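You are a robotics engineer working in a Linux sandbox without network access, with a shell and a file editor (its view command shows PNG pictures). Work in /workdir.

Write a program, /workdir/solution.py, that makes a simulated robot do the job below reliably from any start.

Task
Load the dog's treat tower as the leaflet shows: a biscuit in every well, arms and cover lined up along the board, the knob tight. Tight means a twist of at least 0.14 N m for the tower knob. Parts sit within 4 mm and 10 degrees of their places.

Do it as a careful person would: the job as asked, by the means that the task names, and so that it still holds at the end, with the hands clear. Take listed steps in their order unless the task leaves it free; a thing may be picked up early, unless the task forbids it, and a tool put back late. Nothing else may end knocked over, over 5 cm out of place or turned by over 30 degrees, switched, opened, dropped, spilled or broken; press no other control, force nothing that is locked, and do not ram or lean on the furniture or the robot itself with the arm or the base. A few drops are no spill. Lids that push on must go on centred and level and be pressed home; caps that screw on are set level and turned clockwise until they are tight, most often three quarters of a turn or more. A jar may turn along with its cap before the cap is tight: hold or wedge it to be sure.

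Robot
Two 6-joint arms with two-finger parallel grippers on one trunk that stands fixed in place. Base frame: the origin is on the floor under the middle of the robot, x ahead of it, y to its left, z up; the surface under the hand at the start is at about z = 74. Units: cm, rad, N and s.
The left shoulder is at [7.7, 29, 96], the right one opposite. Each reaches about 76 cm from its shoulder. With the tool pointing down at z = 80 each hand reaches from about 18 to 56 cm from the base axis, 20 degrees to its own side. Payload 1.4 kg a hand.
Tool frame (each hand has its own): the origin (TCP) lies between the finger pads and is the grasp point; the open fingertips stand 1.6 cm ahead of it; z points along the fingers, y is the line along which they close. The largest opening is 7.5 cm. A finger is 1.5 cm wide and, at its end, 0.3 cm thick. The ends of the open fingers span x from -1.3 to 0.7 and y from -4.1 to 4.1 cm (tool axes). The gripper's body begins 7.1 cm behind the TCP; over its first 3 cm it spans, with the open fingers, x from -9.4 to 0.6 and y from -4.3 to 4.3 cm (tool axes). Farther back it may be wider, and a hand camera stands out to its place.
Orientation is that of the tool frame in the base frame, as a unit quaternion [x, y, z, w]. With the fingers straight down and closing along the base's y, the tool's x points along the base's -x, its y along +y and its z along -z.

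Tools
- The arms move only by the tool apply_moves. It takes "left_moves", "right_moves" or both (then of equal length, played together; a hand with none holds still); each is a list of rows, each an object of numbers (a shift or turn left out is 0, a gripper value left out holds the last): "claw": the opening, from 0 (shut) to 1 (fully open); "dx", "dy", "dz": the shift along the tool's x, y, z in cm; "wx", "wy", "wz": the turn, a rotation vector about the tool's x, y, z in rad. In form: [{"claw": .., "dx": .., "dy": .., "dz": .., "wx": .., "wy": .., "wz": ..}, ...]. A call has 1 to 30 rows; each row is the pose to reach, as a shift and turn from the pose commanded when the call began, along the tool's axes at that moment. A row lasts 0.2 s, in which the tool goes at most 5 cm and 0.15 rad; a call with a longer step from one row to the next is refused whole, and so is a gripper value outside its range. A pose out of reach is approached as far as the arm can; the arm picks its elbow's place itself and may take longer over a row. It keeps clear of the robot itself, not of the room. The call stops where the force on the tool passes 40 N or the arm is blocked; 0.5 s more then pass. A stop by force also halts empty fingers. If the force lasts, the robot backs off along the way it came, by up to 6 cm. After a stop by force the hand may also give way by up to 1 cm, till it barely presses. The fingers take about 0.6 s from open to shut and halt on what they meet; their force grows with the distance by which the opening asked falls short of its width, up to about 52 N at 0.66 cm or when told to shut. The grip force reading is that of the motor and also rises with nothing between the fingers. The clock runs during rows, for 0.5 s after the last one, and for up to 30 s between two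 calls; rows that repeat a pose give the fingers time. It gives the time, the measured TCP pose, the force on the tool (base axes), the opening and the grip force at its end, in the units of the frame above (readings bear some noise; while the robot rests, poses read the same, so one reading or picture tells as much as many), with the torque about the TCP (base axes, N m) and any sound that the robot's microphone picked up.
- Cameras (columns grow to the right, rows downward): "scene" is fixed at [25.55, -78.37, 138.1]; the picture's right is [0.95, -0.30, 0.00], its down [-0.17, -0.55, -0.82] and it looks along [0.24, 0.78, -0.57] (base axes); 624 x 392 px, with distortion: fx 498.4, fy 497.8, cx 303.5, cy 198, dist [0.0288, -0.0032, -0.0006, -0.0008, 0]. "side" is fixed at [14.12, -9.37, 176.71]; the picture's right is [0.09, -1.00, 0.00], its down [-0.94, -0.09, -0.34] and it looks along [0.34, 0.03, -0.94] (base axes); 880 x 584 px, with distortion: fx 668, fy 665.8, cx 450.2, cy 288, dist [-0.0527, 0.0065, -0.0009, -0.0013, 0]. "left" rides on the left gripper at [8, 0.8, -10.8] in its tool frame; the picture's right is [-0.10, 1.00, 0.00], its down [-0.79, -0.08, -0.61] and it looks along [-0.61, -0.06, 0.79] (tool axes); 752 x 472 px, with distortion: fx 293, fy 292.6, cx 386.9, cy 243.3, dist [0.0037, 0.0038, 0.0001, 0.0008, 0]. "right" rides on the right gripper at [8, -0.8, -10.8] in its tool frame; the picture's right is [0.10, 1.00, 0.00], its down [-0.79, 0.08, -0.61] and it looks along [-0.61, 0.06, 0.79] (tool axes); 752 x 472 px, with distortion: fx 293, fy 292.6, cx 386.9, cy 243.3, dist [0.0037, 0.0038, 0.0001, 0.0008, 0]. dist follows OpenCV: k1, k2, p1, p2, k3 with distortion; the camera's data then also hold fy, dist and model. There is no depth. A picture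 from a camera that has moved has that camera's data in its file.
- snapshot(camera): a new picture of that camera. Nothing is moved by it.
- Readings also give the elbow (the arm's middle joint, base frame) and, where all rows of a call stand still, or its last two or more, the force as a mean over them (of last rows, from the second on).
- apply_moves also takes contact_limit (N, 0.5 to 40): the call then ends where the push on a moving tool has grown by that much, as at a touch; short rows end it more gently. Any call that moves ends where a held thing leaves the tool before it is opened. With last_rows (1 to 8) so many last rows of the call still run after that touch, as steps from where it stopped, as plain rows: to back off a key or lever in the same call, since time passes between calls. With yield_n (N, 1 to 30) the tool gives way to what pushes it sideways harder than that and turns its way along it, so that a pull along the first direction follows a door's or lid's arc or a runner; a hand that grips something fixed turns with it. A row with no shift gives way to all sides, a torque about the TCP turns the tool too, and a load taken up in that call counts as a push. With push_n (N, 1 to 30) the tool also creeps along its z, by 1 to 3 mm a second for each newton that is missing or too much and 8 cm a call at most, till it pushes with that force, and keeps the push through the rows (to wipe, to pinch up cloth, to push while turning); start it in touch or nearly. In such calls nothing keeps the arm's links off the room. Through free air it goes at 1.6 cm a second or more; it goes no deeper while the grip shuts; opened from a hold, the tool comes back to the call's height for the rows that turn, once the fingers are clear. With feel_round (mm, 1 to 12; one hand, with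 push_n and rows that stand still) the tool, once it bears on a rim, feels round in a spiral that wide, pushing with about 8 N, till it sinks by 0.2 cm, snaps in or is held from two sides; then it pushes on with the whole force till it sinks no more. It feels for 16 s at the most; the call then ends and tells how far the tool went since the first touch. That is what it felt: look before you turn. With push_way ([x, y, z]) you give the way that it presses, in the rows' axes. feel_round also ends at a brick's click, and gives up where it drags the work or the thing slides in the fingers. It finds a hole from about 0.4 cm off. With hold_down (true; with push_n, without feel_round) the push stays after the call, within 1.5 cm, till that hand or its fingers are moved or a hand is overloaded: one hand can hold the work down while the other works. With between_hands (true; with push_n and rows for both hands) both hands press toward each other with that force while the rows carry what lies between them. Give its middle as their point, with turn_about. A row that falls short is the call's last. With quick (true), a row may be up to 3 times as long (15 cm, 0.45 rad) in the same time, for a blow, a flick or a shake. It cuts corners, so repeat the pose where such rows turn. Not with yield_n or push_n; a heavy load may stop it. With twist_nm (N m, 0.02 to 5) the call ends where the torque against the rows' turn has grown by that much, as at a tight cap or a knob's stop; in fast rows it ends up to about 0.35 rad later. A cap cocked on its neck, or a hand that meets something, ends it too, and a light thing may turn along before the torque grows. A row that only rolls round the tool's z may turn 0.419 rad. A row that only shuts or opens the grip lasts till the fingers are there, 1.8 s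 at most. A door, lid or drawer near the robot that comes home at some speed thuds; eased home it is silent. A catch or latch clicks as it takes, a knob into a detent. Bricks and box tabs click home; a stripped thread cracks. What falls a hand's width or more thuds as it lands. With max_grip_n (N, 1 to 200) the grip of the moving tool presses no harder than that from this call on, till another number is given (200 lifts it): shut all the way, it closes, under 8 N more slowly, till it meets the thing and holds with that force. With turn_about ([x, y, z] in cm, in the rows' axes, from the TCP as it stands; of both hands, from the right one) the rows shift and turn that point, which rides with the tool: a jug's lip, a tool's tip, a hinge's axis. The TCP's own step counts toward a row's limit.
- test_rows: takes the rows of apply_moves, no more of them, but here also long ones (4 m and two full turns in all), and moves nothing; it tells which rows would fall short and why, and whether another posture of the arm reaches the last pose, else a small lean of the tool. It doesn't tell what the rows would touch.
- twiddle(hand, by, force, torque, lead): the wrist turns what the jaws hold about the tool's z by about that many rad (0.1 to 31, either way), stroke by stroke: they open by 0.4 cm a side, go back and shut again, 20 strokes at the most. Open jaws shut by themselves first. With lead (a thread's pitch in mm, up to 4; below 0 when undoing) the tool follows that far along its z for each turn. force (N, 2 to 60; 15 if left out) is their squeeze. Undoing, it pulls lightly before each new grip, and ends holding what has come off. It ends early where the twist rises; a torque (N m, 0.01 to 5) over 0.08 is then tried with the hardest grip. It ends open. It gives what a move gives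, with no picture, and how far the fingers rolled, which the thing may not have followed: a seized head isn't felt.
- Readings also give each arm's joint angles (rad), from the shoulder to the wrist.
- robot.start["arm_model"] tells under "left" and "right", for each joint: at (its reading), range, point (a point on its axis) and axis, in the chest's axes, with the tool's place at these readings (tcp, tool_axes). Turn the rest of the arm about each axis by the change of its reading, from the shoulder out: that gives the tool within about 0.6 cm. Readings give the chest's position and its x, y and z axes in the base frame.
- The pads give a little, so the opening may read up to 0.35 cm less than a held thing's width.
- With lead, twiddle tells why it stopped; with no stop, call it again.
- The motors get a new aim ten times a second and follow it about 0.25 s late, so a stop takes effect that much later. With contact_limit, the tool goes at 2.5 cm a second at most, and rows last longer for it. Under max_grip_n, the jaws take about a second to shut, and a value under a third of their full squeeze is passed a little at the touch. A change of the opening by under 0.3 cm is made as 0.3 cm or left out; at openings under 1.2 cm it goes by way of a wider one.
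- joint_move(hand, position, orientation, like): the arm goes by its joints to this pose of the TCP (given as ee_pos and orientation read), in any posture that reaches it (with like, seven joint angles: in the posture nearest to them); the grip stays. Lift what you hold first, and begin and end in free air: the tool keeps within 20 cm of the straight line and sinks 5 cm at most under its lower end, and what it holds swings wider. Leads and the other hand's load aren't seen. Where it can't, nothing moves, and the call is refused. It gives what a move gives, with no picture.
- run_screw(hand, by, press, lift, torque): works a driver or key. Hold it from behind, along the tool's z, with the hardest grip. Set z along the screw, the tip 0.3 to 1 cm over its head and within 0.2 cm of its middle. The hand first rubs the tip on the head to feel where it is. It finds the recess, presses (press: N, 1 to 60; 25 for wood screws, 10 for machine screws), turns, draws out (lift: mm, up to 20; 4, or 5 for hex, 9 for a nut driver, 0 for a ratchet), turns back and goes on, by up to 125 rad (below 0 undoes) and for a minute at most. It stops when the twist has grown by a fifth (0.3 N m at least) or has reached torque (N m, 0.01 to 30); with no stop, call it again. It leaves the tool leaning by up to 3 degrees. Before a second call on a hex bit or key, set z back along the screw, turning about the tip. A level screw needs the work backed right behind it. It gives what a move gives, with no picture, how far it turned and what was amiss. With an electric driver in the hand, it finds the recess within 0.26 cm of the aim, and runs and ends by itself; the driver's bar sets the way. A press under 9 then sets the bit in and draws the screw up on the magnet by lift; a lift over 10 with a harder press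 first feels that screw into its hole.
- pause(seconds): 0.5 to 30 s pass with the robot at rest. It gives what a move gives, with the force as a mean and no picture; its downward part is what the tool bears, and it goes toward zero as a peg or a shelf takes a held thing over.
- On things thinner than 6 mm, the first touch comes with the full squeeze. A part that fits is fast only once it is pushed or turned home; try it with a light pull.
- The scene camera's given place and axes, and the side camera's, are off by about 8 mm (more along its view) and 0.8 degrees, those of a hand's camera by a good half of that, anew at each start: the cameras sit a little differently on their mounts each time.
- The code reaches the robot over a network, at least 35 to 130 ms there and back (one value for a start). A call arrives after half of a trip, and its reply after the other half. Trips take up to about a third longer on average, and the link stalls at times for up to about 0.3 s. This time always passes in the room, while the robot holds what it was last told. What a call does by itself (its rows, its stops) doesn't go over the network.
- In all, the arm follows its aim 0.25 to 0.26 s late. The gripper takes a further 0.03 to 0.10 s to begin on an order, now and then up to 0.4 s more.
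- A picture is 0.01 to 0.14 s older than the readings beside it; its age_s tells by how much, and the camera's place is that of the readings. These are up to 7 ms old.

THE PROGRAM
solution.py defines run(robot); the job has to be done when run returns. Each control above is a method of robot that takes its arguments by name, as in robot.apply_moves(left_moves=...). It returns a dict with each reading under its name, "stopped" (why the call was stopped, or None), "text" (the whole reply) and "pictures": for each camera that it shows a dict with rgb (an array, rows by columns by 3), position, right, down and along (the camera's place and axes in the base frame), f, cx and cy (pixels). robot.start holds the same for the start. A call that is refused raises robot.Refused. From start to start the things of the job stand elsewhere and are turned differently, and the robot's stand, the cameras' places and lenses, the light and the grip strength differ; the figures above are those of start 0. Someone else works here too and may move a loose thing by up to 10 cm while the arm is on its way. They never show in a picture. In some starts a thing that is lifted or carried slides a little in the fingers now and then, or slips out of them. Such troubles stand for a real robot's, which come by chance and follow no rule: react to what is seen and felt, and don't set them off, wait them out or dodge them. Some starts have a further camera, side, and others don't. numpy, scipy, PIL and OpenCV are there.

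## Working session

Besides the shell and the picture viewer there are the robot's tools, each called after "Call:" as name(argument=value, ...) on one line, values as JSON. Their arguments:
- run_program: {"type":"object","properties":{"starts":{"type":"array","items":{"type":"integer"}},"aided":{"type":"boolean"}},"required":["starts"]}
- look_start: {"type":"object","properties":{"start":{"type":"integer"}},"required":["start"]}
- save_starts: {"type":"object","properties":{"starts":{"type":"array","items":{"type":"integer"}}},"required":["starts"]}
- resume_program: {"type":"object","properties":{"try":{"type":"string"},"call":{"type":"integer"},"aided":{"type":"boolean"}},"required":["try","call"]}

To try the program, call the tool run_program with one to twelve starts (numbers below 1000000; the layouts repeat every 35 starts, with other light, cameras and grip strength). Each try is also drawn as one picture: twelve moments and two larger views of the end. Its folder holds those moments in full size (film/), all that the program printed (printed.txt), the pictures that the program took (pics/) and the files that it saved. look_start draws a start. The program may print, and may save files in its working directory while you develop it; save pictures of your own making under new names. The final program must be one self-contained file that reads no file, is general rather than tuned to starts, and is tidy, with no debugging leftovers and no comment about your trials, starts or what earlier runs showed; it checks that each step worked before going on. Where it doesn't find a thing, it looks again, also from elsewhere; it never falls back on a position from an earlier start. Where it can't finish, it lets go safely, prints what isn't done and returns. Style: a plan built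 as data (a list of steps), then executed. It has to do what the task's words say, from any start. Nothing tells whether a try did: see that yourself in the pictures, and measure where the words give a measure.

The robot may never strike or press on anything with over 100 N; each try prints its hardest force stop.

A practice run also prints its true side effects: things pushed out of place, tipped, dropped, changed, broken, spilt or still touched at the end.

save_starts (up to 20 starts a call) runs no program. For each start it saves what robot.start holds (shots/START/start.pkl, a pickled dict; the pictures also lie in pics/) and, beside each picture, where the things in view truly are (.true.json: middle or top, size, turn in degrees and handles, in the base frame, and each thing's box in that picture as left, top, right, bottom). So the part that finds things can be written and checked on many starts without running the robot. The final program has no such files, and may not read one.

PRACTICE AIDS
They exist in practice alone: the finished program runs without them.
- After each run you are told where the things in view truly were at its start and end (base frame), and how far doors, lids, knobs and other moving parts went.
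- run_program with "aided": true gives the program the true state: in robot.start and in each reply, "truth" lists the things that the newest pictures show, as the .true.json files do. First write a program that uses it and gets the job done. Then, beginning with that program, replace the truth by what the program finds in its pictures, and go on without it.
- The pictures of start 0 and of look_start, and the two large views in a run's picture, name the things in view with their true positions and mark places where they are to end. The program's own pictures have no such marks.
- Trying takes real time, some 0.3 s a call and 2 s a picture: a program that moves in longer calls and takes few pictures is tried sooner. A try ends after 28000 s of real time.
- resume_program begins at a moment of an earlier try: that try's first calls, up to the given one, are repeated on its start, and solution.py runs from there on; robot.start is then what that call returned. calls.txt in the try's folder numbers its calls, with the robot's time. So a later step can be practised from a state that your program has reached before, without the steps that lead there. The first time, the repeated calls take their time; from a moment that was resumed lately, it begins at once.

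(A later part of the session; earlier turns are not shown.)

```bash
cd /workdir && cat src/g_plan.py
```

```text
# ---------------------------------------------------------------- planning
TILTS = np.radians([15, 20, 25, 30, 35, 40, 45, 48, 51, 54, 55.5])
TOWER_TILTS = np.radians(np.arange(25, 66, 5))
TIP = np.array([0.7, 0.0, 1.6])
HIGH = 92.5
STAND_EDGE = (14.5, 84.0)
TRAIL = 12.0  # the way over which a drawn part swings into line
# Where shut fingertips hook a part: an arm in its well, the cover beside its waist.
HOOKS = {"arm": [(-WELL_AT, 0, ARM_H - 0.9)], "cover": [(-3.4, 3.5, 0.5), (-3.4, -3.5, 0.5)]}
SKEW, CAGE = np.radians(30), 2 * END_R + 0.3
# For each kind of thing: the fingertips' height above its foot, and the tilt (degrees) that suits it.
HOLDS = {"arm": (0.3, 25), "cover": (0.3, 25), "biscuit": (0.35, 42), "knob": (0.7, 45)}
WIDTHS = {"arm": WAIST, "cover": WAIST, "biscuit": 3.0, "knob": 3.9}


def clearance(points, bodies):
    """How far points stay from the bodies, which are taken to reach down to the table."""
    least, points = 5.0, np.atleast_2d(points)
    for body in bodies:
        local = carry(inverse(body.pose), points)
        for solid in body.shape.solids:
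            near = local[np.linalg.norm((local - solid.middle)[:, :2], axis=1) < solid.radius + 2.5]
            if len(near):
                least = min(least, (near @ solid.uppers[:, :3].T + solid.uppers[:, 3]).max(1).min())
    return least


def pinch(point, tilt, yaw=0.0):
    """The tool's pose with the lowest corner of its fingertips at a point."""
    T = tool_pose(point, yaw, tilt)
    return shifted(T, -T[:3, :3] @ TIP)


def shortfall(margin, least, ample):
    return np.inf if margin < least else 4 * max(0.0, 1 - margin / ample) ** 2


def strain(hand, T, lift=0.0):
    """The cost of reaching a pose, and the one above it. Poses like one that has brought trouble cost more."""
    room = hand.reach(T)
    if room <= 0:
        return np.inf
    doubt = sum(np.exp(-length(twist(P, T) / (3, 3, 30, 0.3, 0.3, 0.3)) ** 2) for P in hand.mishaps)
    return shortfall(min(room, hand.reach(shifted(T, UP * lift))) if lift else room, 0.0, 0.3) + doubt


def body_gap(hand, T, gap):
    """How far the gripper stays outside the zones that the robot keeps free around its stand and its shoulder."""
    points = carry(hand.chain.forward(hand.angles(T)), gripper_points(gap, hand.sign)[1])
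    stand = np.linalg.norm((points[:, ::2] - STAND_EDGE).clip(0), axis=1).min() - 2.4
    return min(stand, np.linalg.norm((points - hand.base)[:, :2], axis=1).min() - 8.5)


def crowding(hand, T, gap, bodies, touched=()):
    """The cost of the gripper's nearness to things; its fingers may come close to those that are touched."""
    fingers, rest = (carry(T, points) for points in gripper_points(gap, hand.sign))
    near = clearance(fingers, [body for body in bodies if body not in touched])
    far = min(clearance(rest, bodies), rest[:, 2].min() - TABLE + 0.35)
    return shortfall(near, 0.15, 0.8) + shortfall(far, 0.4, 2.0) + shortfall(body_gap(hand, T, gap), 0.0, 1.5)


def leaning(tilt, liked):
    return ((np.degrees(tilt) - liked) / 20) ** 2


def easiest(options, further):
    """The cheapest of (cost, option) pairs; the further cost is worked out only where it may matter."""
    least, best = np.inf, None
    for cost, option in sorted(options, key=lambda pair: pair[0]):
        if cost < least and (total := cost + further(option)) < least:
            least, best = total, option
    return least, best


def grips(thing):
    """Ways to hold a thing, each a cost and the tool's pose in the thing's frame."""
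    height, liked = HOLDS[thing.kind]
    return [(leaning(tilt, liked), pinch((-0.3, 0, height), tilt)) for tilt in TILTS]


def openings(thing):
    return [round(WIDTHS[thing.kind] + more, 1) for more in (2.0, 1.2)]


def best_pick(scene, hand, thing, grip, at):
    """The cost of taking a thing that lies at a pose, and the turn and the opening to take it with."""
    turns = np.arange(SYMMETRY[thing.kind]) * 2 * np.pi / SYMMETRY[thing.kind]
    costs = [(strain(hand, at @ flat(0, 0, 0, a) @ grip, 4.0), a) for a in turns]
    options = [(cost + 0.5 * i, (a, gap)) for cost, a in costs for i, gap in enumerate(openings(thing))]
    return easiest(options, lambda o: crowding(hand, at @ flat(0, 0, 0, o[0]) @ grip, o[1], scene.bodies(thing)))


class Goal:
    """Where a thing may be let go: poses in a body's frame (or the base's), each with its cost."""

    def __init__(self, body, lift, options):
        self.body, self.lift, self.options = body, lift, options

    def pose(self, local, lift=0.0):
        return shifted(self.body.pose @ local if self.body else local, UP * lift)

    def best(self, scene, hand, thing, grip):
        """The cost of bringing a thing here with a grip, and the pose to give it."""
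        options = [(cost + strain(hand, self.pose(T) @ grip, self.lift), T) for cost, T in self.options]
        gap, touched = openings(thing)[1], [self.body] + [p for p in scene.things if p.parent is not None]
        return easiest(options, lambda T: crowding(hand, self.pose(T) @ grip, gap, scene.bodies(thing), touched))


def best_carry(scene, thing, goal, at=None):
    """The cost of the best way to take a thing (and bring it to a goal), and its hand, grip, turn and opening."""
    picks = []
    for hand in scene.hands:
        for cost, grip in grips(thing):
            more, how = best_pick(scene, hand, thing, grip, thing.pose if at is None else at)
            if how:
                picks.append((cost + more, (hand, grip, *how)))
    return easiest(picks, lambda way: goal.best(scene, way[0], thing, way[1])[0] if goal else 0.0)


def room_at(scene, thing, T):
    """How far a thing that lay at a pose would be from the others."""
    rim = np.vstack([solid.points[::4] for solid in thing.shape.solids]) * (1, 1, 0)
    return clearance(carry(T, rim), scene.bodies(thing))


def free_spots(scene, thing, goal=None):
    """Bare places on the table, each with the cost of taking the thing from there on to a goal."""
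    spots = [flat(x, y, TABLE, yaw) for x in range(30, 56, 5) for y in range(-30, 31, 5)
             for yaw in (TURNS[:18:3] if thing.shape.long else [0])]
    spots = [T for T in spots if T[0, 3] > 34 * thing.shape.long and room_at(scene, thing, T) > 2.0]
    costs = [best_carry(scene, thing, goal, T)[0] if goal else 0.0 for T in spots]
    turns = TURNS[::18] if thing.shape.long else TURNS[::2]
    return Goal(None, 3.0, [(cost, T @ flat(0, 0, 0, yaw)) for cost, T in zip(costs, spots) if cost < np.inf
                            for yaw in turns])


class Pull:
    """Shut fingertips at a point of a long part, which draw its end at -x so far toward a heading."""

    def __init__(self, hand, lying, hook, first, way, distance):
        self.hand, self.lying, self.hook, self.first, self.way, self.distance = hand, lying, hook, first, way, distance
        self.shift = heading(way) * distance

    def outcome(self, share=1.0):
        """Where the part comes to lie, as it swings into line behind the fingers."""
        across = np.tan(wrap(yaw_of(self.lying) - self.way - np.pi) / 2) * np.exp(-share * self.distance / TRAIL)
        x, y, _ = carry(self.lying, self.hook) + share * self.shift
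        return flat(x, y, TABLE, self.way + np.pi + 2 * np.arctan(across)) @ pose(-np.r_[self.hook[:2], 0])


def best_pull(scene, part):
    """The best way, if there is any, to draw a part to where it can be taken."""
    options, others = [], scene.bodies(part)
    for hand, end, hook in product(scene.hands, (0, np.pi), HOOKS[part.kind]):
        lying = part.pose @ flat(0, 0, 0, end)
        tips = carry(lying, hook)
        poses = [(leaning(tilt, 35), pinch(tips, tilt, hand.outward(tips))) for tilt in TILTS]
        cost, first = easiest(poses, lambda T: strain(hand, T, 3.0) + crowding(hand, T, 0.0, others))
        ways = hand.outward(tips) + np.pi + np.linspace(-0.8, 0.8, 5)
        if hook[1]:
            ways = [way for way in ways if 0.7 < wrap(way - yaw_of(lying) - np.pi) * np.sign(hook[1]) < 1.9]
        options += [(cost + 0.2 * distance, Pull(hand, lying, hook, first, way, distance))
                    for way in ways for distance in (5, 8, 11, 14)]

    def further(pull):
        if min(room_at(scene, part, pull.outcome(share)) for share in np.linspace(0.3, 1, 5)) < 0.8:
            return np.inf
        last = shifted(pull.first, pull.shift)
        return (strain(pull.hand, last, 3.0) + crowding(pull.hand, last, 0.0, others)
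                + best_carry(scene, part, None, pull.outcome())[0])

    return easiest(options, further)[1]


def askew(part):
    return wrap(yaw_of(part.local), np.pi)


class Sweep:
    """The fingers' way along with a part's near end, around the post: behind that end to push it, or else around it."""

    def __init__(self, scene, hand, height, start, end, tilt, pushing):
        self.scene, self.hand, self.height, self.start, self.end, self.tilt = scene, hand, height, start, end, tilt
        self.way = np.sign(end - start) * pushing
        self.gap = 0.0 if pushing else FULL_GAP

    def pose(self, yaw, back=0.0):
        T = self.scene.board.pose @ flat(0, 0, self.height, yaw)
        centre = carry(T, (-WELL_AT, 0, 0))
        skew = wrap(self.hand.outward(centre) - yaw_of(T))
        around, toward = yaw_of(T) + (np.array([0, skew]) if skew * self.way < 0 else np.clip([skew, skew], -SKEW, SKEW))
        tips = carry(flat(*centre, around), (-back, self.way * (END_R + 0.45), 0))
        return pinch(tips - 0.35 * heading(toward), self.tilt, toward)

    def entry(self):
        """Where the fingers come down, clear of the part."""
        return self.pose(self.start - 0.2 * self.way, 0.0 if self.way else END_R)

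    def path(self, step=0.02):
        """In small steps, as a part that is swivelled fast drags the one below along."""
        return [self.pose(yaw) for yaw in np.linspace(self.start, self.end, int(abs(self.end - self.start) / step) + 2)]


def best_sweep(scene, height, yaw, pushed=None):
    """The best way, if there is any, to bring what lies at a turn in line."""
    sweeps = [Sweep(scene, hand, height, start, end, tilt, pushed is not None)
              for hand in scene.hands for end in (0, np.pi) for tilt in TOWER_TILTS
              for start in (end + wrap(yaw - end), end + wrap(yaw + np.pi - end)) if abs(start - end) < 2.2]
    options = [(leaning(s.tilt, 42) + 0.5 * abs(s.start - s.end)
                + max(strain(s.hand, T, 3.0) for T in (s.entry(), s.pose(s.start), s.pose(s.end))), s) for s in sweeps]
    touched = [thing for thing in scene.things if thing.parent is not None] + [scene.board]

    def further(s):
        landing = crowding(s.hand, s.entry(), s.gap, scene.bodies(), [scene.board, pushed] if pushed else touched)
        return max(landing, *(crowding(s.hand, T, s.gap, scene.bodies(), touched) for T in s.path(0.09)[::-4]))

    return easiest(options, further)[1]


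def best_gather(scene, layers):
    """The best way to bring several parts in line at once, if their ends fit between the fingers."""
    turns = np.array([askew(part) for part in layers])
    if np.ptp(turns) > 0.35 or np.abs(turns).max() > 0.45:
        return None
    return best_sweep(scene, layers[0].local[2, 3] + layers[0].shape.height / 2, (turns.min() + turns.max()) / 2)


class Stroke:
    """The fingers' way around the knob on the post, clockwise through an arc that faces the hand's shoulder."""

    def __init__(self, scene, hand, tilt, arc):
        self.knob, self.hand, self.tilt, self.arc = scene.parts["knob"], hand, tilt, arc

    def pose(self, turned):
        yaw = self.hand.outward(self.knob.place) + self.arc / 2 - turned
        return flat(*self.knob.place, yaw) @ pinch((-0.3, 0, HOLDS["knob"][0]), self.tilt)

    def path(self, start, end):
        return [self.pose(turned) for turned in np.linspace(start, end, int(abs(end - start) / 0.07) + 3)[1:]]


def best_stroke(scene):
    """The cost of the best way to turn the knob, and that way."""
    strokes = [Stroke(scene, hand, tilt, arc) for hand in scene.hands for tilt in TOWER_TILTS
               for arc in np.radians([90, 75, 60, 45, 30])]
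    options = [(leaning(s.tilt, 42) + 5 / s.arc + max(strain(s.hand, s.pose(t), 3.0) for t in (0, s.arc)), s) for s in strokes]
    gap, touched = openings(scene.parts["knob"])[0], [scene.board, scene.post, *scene.parts.values()]
    return easiest(options, lambda s: max(crowding(s.hand, T, gap, scene.bodies(), touched) for T in s.path(0, s.arc)[::-4]))
```

```bash
cd /workdir && cat src/h_skills.py src/z_main.py
```

```text
# ---------------------------------------------------------------- getting about
UNDER_PALM = 8.3
MOST_TURNS = 10
TIGHT = 0.5  # N m as read, well above what the joints' friction adds to the reading
NUDGES = (0.05, 0.2, -0.1, 0.05, 0.33, -0.23)  # where to try for a hole, as a picture may misjudge its distance


def within_reach(hand, T):
    """The pose, moved toward the shoulder or away from it as far as the arm needs."""
    inward = -heading(hand.outward(T[:3, 3]))
    nearby = (shifted(T, inward * d) for d in sorted(np.arange(-8, 9, 0.5), key=abs))
    return next((near for near in nearby if hand.room(near) > 0.02), T)


def above(hand, T, height):
    return within_reach(hand, shifted(T, UP * max(0.0, height)))


def rise(hand, height):
    hand.move(above(hand, hand.tool.pose, height), free=False)


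def fly(hand, target, gap=None):
    """Up to the height for carrying, across, and down to a pose. Only empty fingers move, and only once they are up."""
    gap = None if hand.held else gap
    hand.forget()
    if hand.adrift or gap is not None and hand.tool.place[2] < HIGH - 1:
        rise(hand, HIGH - hand.tool.place[2])
    if hand.adrift:
        hand.synchronise()
    start = hand.tool.pose
    corners = [start, above(hand, start, HIGH - start[2, 3]), above(hand, target, HIGH - target[2, 3]), target]
    legs = [eased(a, b) for a, b in zip(corners, corners[1:]) if length(twist(a, b)) > 0.05]
    hand.follow([T for leg in legs for T in leg] or [target], gap)


def park(hand):
    if length(hand.tool.place - station(hand, PARK)[:3, 3]) > 3:
        fly(hand, station(hand, PARK))


def travel(scene, hand, target, gap=None):
    """Flies a hand to a pose, once the other has made room."""
    for other in scene.hands:
        if other is not hand:
            park(other)
    fly(hand, target, gap)


def check(scene, hand, fixed, *others):
    """Looks with a hand, and makes sure that a thing still is where the plan took it to be."""
    was = fixed.pose
    scene.look(hand, fixed, *others)
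    if length(twist(fixed.pose, was) * (1, 1, 1, 0, 0, 10 * fixed.shape.long)) > 1.3:
        raise Trouble(f"the {fixed.name} has been moved")


def confirm(scene, hand, *things):
    """Makes sure that things are on the tower, by a look from where the hand is or else from other places."""
    for place in LOOKOUTS[1:3]:
        try:
            return scene.look(hand, scene.board, *things)
        except Trouble:
            travel(scene, hand, station(hand, place), place[5])
    scene.look(hand, scene.board, *things)


def tour(scene, hand):
    """Takes a picture from each of a hand's lookouts."""
    shots = []
    for place in LOOKOUTS:
        travel(scene, hand, station(hand, place), place[5])
        shots.append(Shot(hand, hand.picture()))
    return shots


def survey(scene):
    """Looks the table over with both hands."""
    if not scene.calibrate([shot for hand in scene.hands for shot in tour(scene, hand)]):
        for hand in scene.hands:
            hand.adjust(np.zeros(9))
        raise Trouble("the pictures don't agree")


def find_missing(scene):
    """Looks the table over again with each free hand, till all things are found."""
    shots = []
    for hand in scene.hands:
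        missing = [thing for thing in scene.things if not thing.known]
        if missing and not hand.held:
            shots += tour(scene, hand)
            scene.refine(shots)
            scene.locate(missing, shots)


# ---------------------------------------------------------------- handling
def take(scene, thing, hand, grip, yaw, gap):
    """Picks a thing up from where it lies."""
    yaw += yaw_of(thing.pose)
    thing.face(yaw)
    travel(scene, hand, above(hand, thing.pose @ grip, 6.0), gap)
    if thing.kind == "biscuit":
        hand.rehearse(WIDTHS[thing.kind])
        hand.grip(gap)
    check(scene, hand, thing)
    hand.move(shifted(thing.pose @ grip, 0.2 * UP), free=False, pace=2.0)
    check(scene, hand, thing)
    hand.settle(thing.pose @ grip, across=0.15, height=0.15)
    if length(twist(hand.tool.pose, thing.pose @ grip)[:3]) > 0.5:
        thing.known = False
        raise Trouble(f"the fingers don't get around the {thing.name}")
    if thing.kind == "biscuit":
        hand.grip_lightly(WIDTHS[thing.kind])
    else:
        hand.grip(WIDTHS[thing.kind] - 1.0)
    if not (-0.22 < hand.gap - WIDTHS[thing.kind] < 0.3 and hand.squeeze > 0.6):
        thing.known = False
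        hand.grip(gap)
        raise Trouble(f"the fingers missed the {thing.name}")
    centre = carry(inverse(hand.tool.pose), thing.place) * (1, 0, 1)
    thing.lay(flat(*carry(hand.tool.pose, centre), yaw_of(hand.tool.pose) + np.pi), hand.tool)
    hand.held = thing
    rise(hand, 4.0)


def drag(scene, part):
    """Hooks a part with shut fingertips, and draws it nearer."""
    pull = best_pull(scene, part)
    if pull is None:
        raise Trouble(f"no hand reaches the {part.name}")
    hand, local = pull.hand, inverse(part.pose) @ pull.first
    travel(scene, hand, above(hand, pull.first, 6.0), 0.0)
    check(scene, hand, part)
    hand.move(shifted(part.pose @ local, 1.6 * UP), pace=2.0)
    check(scene, hand, part)
    first = part.pose @ local
    hand.settle(shifted(first, 1.6 * UP), across=0.4, angle=0.04)
    hand.move(first, free=False)
    hand.move(shifted(first, pull.shift), free=False, pace=1.5)
    part.lay(pull.outcome())
    rise(hand, 8.0)
    scene.look(hand, part)


def fetch(scene, thing, goal):
    """Gets a thing into a hand that can bring it to a goal, if need be by way of another place on the table."""
    for _ in range(6):
        if not thing.known:
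            raise Trouble(f"the {thing.name} is nowhere to be seen")
        hand = next((hand for hand in scene.hands if hand.held is thing), None)
        if hand and goal.best(scene, hand, thing, inverse(thing.local))[0] < np.inf:
            return hand
        if hand:
            set_down(scene, hand, free_spots(scene, thing, goal))
        elif thing.shape.long and best_carry(scene, thing, None)[1] is None:
            drag(scene, thing)
        elif way := best_carry(scene, thing, goal)[1] or best_carry(scene, thing, free_spots(scene, thing, goal))[1]:
            take(scene, thing, *way)
        else:
            break
    raise Trouble(f"no hand can bring the {thing.name} to its place")


def hand_for(hand, T):
    """The tool's pose that puts the held thing at a pose."""
    return T @ inverse(hand.held.local)


def hover(scene, hand, goal, aside=0.0):
    """Carries the held thing to above a goal, or beside that; returns the pose that it is to have, in the goal's frame."""
    _, local = goal.best(scene, hand, hand.held, inverse(hand.held.local))
    if local is None:
        raise Trouble(f"the {hand.side} hand doesn't reach a place for the {hand.held.name}")
    over = hand_for(hand, goal.pose(local))
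    poses = [above(hand, over @ pose((0, y, 0)), goal.lift + 2.5) for y in (aside, -aside)]
    travel(scene, hand, min(poses, key=lambda T: strain(hand, T) + crowding(hand, T, hand.gap, []) + T[0, 3]))
    return local


def steer(scene, hand, goal, local, lift, across):
    """Corrects and looks in turn, till the held thing is seen so high above its pose at a goal."""
    angle = 0.012 if hand.held.shape.long else 0.025
    for _ in range(5):
        if length(twist(hand.held.pose, goal.pose(local, lift))[:3]) > 0.6:
            hand.move(hand_for(hand, goal.pose(local, lift)), pace=2.0)
        hand.settle(goal.pose(local, lift), across=0.8 * across, angle=angle, body=hand.held)
        check(scene, hand, scene.board, hand.held)
        miss = twist(hand.held.pose, goal.pose(local, lift))
        if length(miss[:2]) < 1.5 * across and length(miss[3:5]) < 1.7 * angle and abs(miss[2]) < 0.35:
            return
    if length(miss[:2]) > 0.35:
        raise Trouble(f"the {hand.held.name} doesn't come to rest over its place")


def bring(scene, hand, goal, across):
    """Brings the held thing exactly above its goal; returns the pose that it is to have there.

    A long part hides what lies under it, so the first look is taken from the side.
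    """
    local = hover(scene, hand, goal, 9.0 * hand.held.shape.long)
    check(scene, hand, scene.board, goal.body, hand.held)
    if hand.held.shape.long:
        hand.move(within_reach(hand, hand_for(hand, goal.pose(local, goal.lift + 1.5))), pace=2.0)
        check(scene, hand, scene.board, hand.held)
    steer(scene, hand, goal, local, goal.lift, across)
    return local


def pecks(scene, hand, goal, rim, depth):
    """Dips the held thing onto a rim that its hole has to take in, and rubs it there; yields after each try."""
    for ahead in NUDGES:
        steer(scene, hand, goal, rim @ pose((ahead, 0, 0)), 0.45, 0.09)
        hand.dip(hand.held.place[2] - goal.pose(rim)[2, 3] + depth, sway=0.7)
        yield
        hand.dip(-1.5)


def sits(scene, hand, goal, local, depth):
    """Looks whether the held thing is centred, level, and at least so deep below a pose."""
    check(scene, hand, scene.board, hand.held)
    miss = twist(goal.pose(local), hand.held.pose)
    return length(miss[:2]) < (0.4 if hand.held.shape.long else 0.28) and length(miss[3:5]) < 0.04 and miss[2] < -depth


def let_go(hand, T, parent):
    thing, hand.held = hand.held, None
    thing.lay(T, parent)
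    hand.grip(openings(thing)[1])


def set_down(scene, hand, spots):
    """Lays the held thing on the table."""
    T = hover(scene, hand, spots)
    scene.look(hand)
    hand.move(hand_for(hand, shifted(T, 0.3 * UP)), free=False, pace=2.0)
    hand.settle(T, across=0.5, height=0.15, angle=0.04, body=hand.held)
    let_go(hand, flat(*hand.held.place[:2], TABLE, yaw_of(hand.held.pose)), None)
    rise(hand, 4.0)


def free_hands(scene, keep=True):
    """Opens fingers that are shut on the tower, and lays down what a hand holds, unless it is seen and to be kept."""
    for hand in scene.hands:
        thing = hand.held
        if thing is None:
            if hand.squeeze > 0.6 and hand.gap > 1:
                hand.grip(min(hand.gap + 2, FULL_GAP))
        elif not thing.known and hand.squeeze < 0.4:
            hand.lose()
        elif not (thing.known and keep):
            thing.local = thing.local if thing.known else thing.laid
            set_down(scene, hand, free_spots(scene, thing))
            thing.known = False


# ---------------------------------------------------------------- the steps
def slide_down(scene, hand, goal, local):
    """Gets the held part over the post's shoulder, and lowers it along the post to a pose."""
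    part, rim = hand.held, shifted(local, UP * (POST_H - local[2, 3]))
    if not any(sits(scene, hand, goal, rim, 0.3) for _ in pecks(scene, hand, goal, rim, 0.9)):
        raise Trouble(f"the {part.name} doesn't go onto the post")
    for _ in range(5):
        left = part.place[2] - goal.pose(local)[2, 3]
        if left > 0.4:
            hand.move(hand_for(hand, goal.pose(local, max(left - 3.0, -0.5))), free=False, pace=1.2)
    if not sits(scene, hand, goal, local, -0.9):
        raise Trouble(f"the {part.name} sticks on the post")


def thread(scene, name):
    """Slides an arm or the cover down the post."""
    part = scene.parts[name]
    seat = scene.top()
    release = max(seat, STUD_TOP - UNDER_PALM)
    goal = Goal(scene.board, STUD_TOP + 1.0 - release,
                [(0.5 * abs(wrap(yaw, np.pi)), flat(0, 0, release, yaw)) for yaw in TURNS])
    hand = scene.hands[0]
    if part.parent is not scene.board:
        hand = fetch(scene, part, goal)
        local = bring(scene, hand, goal, 0.14)
        slide_down(scene, hand, goal, local)
        let_go(hand, goal.pose(local, seat - release), scene.board)
        rise(hand, goal.lift)
    confirm(scene, hand, part)


def come_down(scene, sweep, layers):
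    """Brings the fingers down beside the parts on the post, after a look at them from above."""
    hand, turns = sweep.hand, [askew(part) for part in layers]
    over = above(hand, sweep.entry(), scene.top() + 3.0 - sweep.height)
    if length(twist(hand.tool.pose, over)) > 1.5 or abs(hand.gap - sweep.gap) > 0.5:
        travel(scene, hand, over, sweep.gap)
        check(scene, hand, scene.board, *layers)
        if max(abs(wrap(askew(part) - was, np.pi)) for part, was in zip(layers, turns)) > 0.12:
            raise Trouble("the parts on the post have turned")
    hand.move(sweep.entry(), pace=2.0)
    hand.settle(sweep.entry(), across=0.4, height=0.3, angle=0.04)
    return hand


def push_round(scene, part):
    """Swivels a part on the post with shut fingers till it is roughly in line."""
    sweep = best_sweep(scene, max(part.local[2, 3], BOARD_H + 0.9), askew(part), part)
    if sweep is None:
        raise Trouble(f"no hand can swivel the {part.name}")
    hand = come_down(scene, sweep, [part])
    hand.follow(sweep.path(), free=False)
    part.local = part.local @ flat(0, 0, 0, sweep.end - sweep.start)
    hand.move(shifted(sweep.pose(sweep.end - 0.15 * sweep.way), 5.0 * UP), free=False)
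    confirm(scene, hand, *scene.stack())


def gather(scene, sweep, layers):
    """Shuts the fingers around the ends of several parts at once, and brings them in line."""
    hand = come_down(scene, sweep, layers)
    hand.move(sweep.pose(sweep.start), free=False, pace=1.5)
    hand.grip(CAGE)
    hand.follow(sweep.path(), free=False)
    for part in layers:
        part.local = part.local @ flat(0, 0, 0, -askew(part))
    scene.look(hand, scene.board)
    hand.settle(sweep.pose(sweep.end), across=0.08, height=0.3, angle=0.04)
    hand.grip(2 * END_R - 0.15)
    hand.grip(FULL_GAP)
    hand.move(above(hand, sweep.pose(sweep.end, END_R), sum(part.shape.height for part in layers) + 1.8), free=False)
    confirm(scene, hand, *scene.stack())


def line_up(scene, within):
    """Swivels the parts on the post till they all lie along the board, within so many degrees."""
    stack = scene.stack()
    for allowed in np.radians(within + np.array([0, 0, 0, 0, 0.5, 1, 1.5, 2])):
        turns = np.array([askew(part) for part in stack])
        if np.abs(turns).max() < allowed:
            return
        lowest = int(np.argmax(np.abs(turns) >= allowed))
        layers = stack[max(0, lowest - (abs(turns[lowest]) > 0.09)):]
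        if sweep := best_gather(scene, layers):
            gather(scene, sweep, layers)
        else:
            push_round(scene, stack[np.abs(turns).argmax()])
    raise Trouble("the parts on the post don't stay in line")


def well(arm, end):
    return Goal(arm, 1.5, [(0.0, flat(end * WELL_AT, 0, ARM_H, yaw)) for yaw in TURNS])


def next_biscuit(scene, goal, other):
    """The biscuit in the hand, or else the one that suits a well best as against the other well."""
    loose = [b for b in scene.biscuits if b.held] or [b for b in scene.biscuits if b.known and b.parent is None]
    if not loose:
        raise Trouble("no biscuit is to be seen")
    return min(loose, key=lambda b: min(best_carry(scene, b, goal)[0], 50) - min(best_carry(scene, b, other)[0], 12))


def fill(scene, name, end):
    """Lays a biscuit into the middle of one of an arm's wells."""
    arm, hand = scene.parts[name], scene.hands[0]
    biscuit = scene.in_well(arm, end)
    if biscuit is None:
        goal = well(arm, end)
        biscuit = next_biscuit(scene, goal, well(arm, -end))
        hand = fetch(scene, biscuit, goal)
        local = bring(scene, hand, goal, 0.25)
        steer(scene, hand, goal, local, 0.0, 0.1)
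        let_go(hand, goal.pose(local, -WELL_DEPTH), arm)
        rise(hand, 5.0)
    try:
        confirm(scene, hand, biscuit)
    except Trouble:
        if scene.board.known:
            biscuit.lose()
        raise


def set_knob(scene):
    """Sets the knob level on the stud, where it sinks in by some millimetres, and stays so with the fingers open."""
    knob = scene.parts["knob"]
    if knob.parent is scene.board:
        return
    goal = Goal(scene.board, 0.5, [(0.0, flat(0, 0, STUD_TOP, yaw)) for yaw in TURNS])
    hand = fetch(scene, knob, goal)
    local = hover(scene, hand, goal)
    check(scene, hand, scene.board, knob)
    steer(scene, hand, goal, local, 1.0, 0.25)
    for _ in pecks(scene, hand, goal, local, 0.5):
        if sits(scene, hand, goal, local, 0.0):
            seated = knob.pose
            hand.grip(openings(knob)[1])
            knob.lay(seated, hand.tool)
            if sits(scene, hand, goal, local, 0.0):
                let_go(hand, goal.pose(local, -0.2), scene.board)
                rise(hand, 4.0)
                return
            hand.grip(WIDTHS["knob"] - 1.0)
    raise Trouble("the knob doesn't sink onto the stud")


def turn_knob(scene, stroke):
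    """Grips the knob and makes one stroke, in small steps if it is near the cover; says whether it is tight."""
    hand, knob = stroke.hand, stroke.knob
    check(scene, hand, scene.board, knob)
    hand.settle(stroke.pose(0), across=0.15, height=0.2)
    hand.grip(WIDTHS["knob"] - 1.0)
    if abs(hand.gap - WIDTHS["knob"]) > 0.3:
        raise Trouble("the fingers missed the knob")
    left = knob.local[2, 3] - scene.top()
    ends = np.linspace(0, stroke.arc, int(stroke.arc / (0.055 if left < 0.3 else 0.3)) + 2)
    for start, end in zip(ends, ends[1:]):
        hand.follow(stroke.path(start, end), free=False)
        if tight := hand.torque[2] > TIGHT:
            break
    hand.grip(openings(knob)[0])
    if tight and left > 0.45:
        raise Trouble("the knob jams above the cover")
    return tight


def tighten(scene):
    """Screws the knob down stroke by stroke, and makes sure that the parts haven't turned along."""
    _, stroke = best_stroke(scene)
    if stroke is None:
        raise Trouble("no hand can turn the knob")
    hand = stroke.hand
    travel(scene, hand, above(hand, stroke.pose(0), 4.0), openings(stroke.knob)[0])
    check(scene, hand, scene.board, stroke.knob)
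    hand.move(stroke.pose(0), pace=2.0)
    for _ in range(int(MOST_TURNS * 2 * np.pi / stroke.arc)):
        if turn_knob(scene, stroke):
            break
        hand.follow(stroke.path(stroke.arc, 0))
    else:
        raise Trouble("the knob doesn't get tight")
    travel(scene, hand, station(hand, LOOKOUTS[1]))
    confirm(scene, hand, *scene.parts.values())
    if any(abs(askew(part)) > np.radians(5.0 if part.kind == "cover" else 2.5) for part in scene.stack()):
        line_up(scene, 1.5)
        raise Trouble("the parts had turned with the knob")


def withdraw(scene):
    """Lets go safely, and takes both hands clear."""
    free_hands(scene, keep=False)
    for hand in scene.hands:
        park(hand)
# ---------------------------------------------------------------- the plan
PLAN = [
    ("look the table over", survey),
    ("blue arm onto the post", thread, "blue arm"),
    ("blue arm in line", line_up, 3.0),
    ("first biscuit into the blue arm", fill, "blue arm", 1),
    ("second biscuit into the blue arm", fill, "blue arm", -1),
    ("yellow arm onto the post", thread, "yellow arm"),
    ("yellow arm in line", line_up, 3.0),
    ("first biscuit into the yellow arm", fill, "yellow arm", 1),
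    ("second biscuit into the yellow arm", fill, "yellow arm", -1),
    ("green arm onto the post", thread, "green arm"),
    ("green arm in line", line_up, 3.0),
    ("first biscuit into the green arm", fill, "green arm", 1),
    ("second biscuit into the green arm", fill, "green arm", -1),
    ("cover onto the post", thread, "cover"),
    ("arms and cover in line", line_up, 1.5),
    ("knob onto the stud", set_knob),
    ("knob tight", tighten),
]
ATTEMPTS = 6


def attempt(scene, title, step, *details):
    """Carries out a step; after trouble it sorts itself out and begins the step again, in another way if it can."""
    for _ in range(ATTEMPTS):
        try:
            if step not in (survey, withdraw):
                free_hands(scene)
                find_missing(scene)
            step(scene, *details)
            return True
        except (Trouble, scene.robot.Refused) as trouble:
            print(f"{title}: {trouble}")
            for hand in scene.hands:
                hand.mishaps.append(hand.tool.pose)
    return False


def run(robot):
    scene = Scene(robot)
    steps = list(PLAN)
    while steps and attempt(scene, *steps[0]):
        steps.pop(0)
    if not attempt(scene, "hands clear", withdraw):
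        steps.append(("hands clear",))
    print("Not done: " + ", ".join(step[0] for step in steps) if steps else "The treat tower is loaded.")
```

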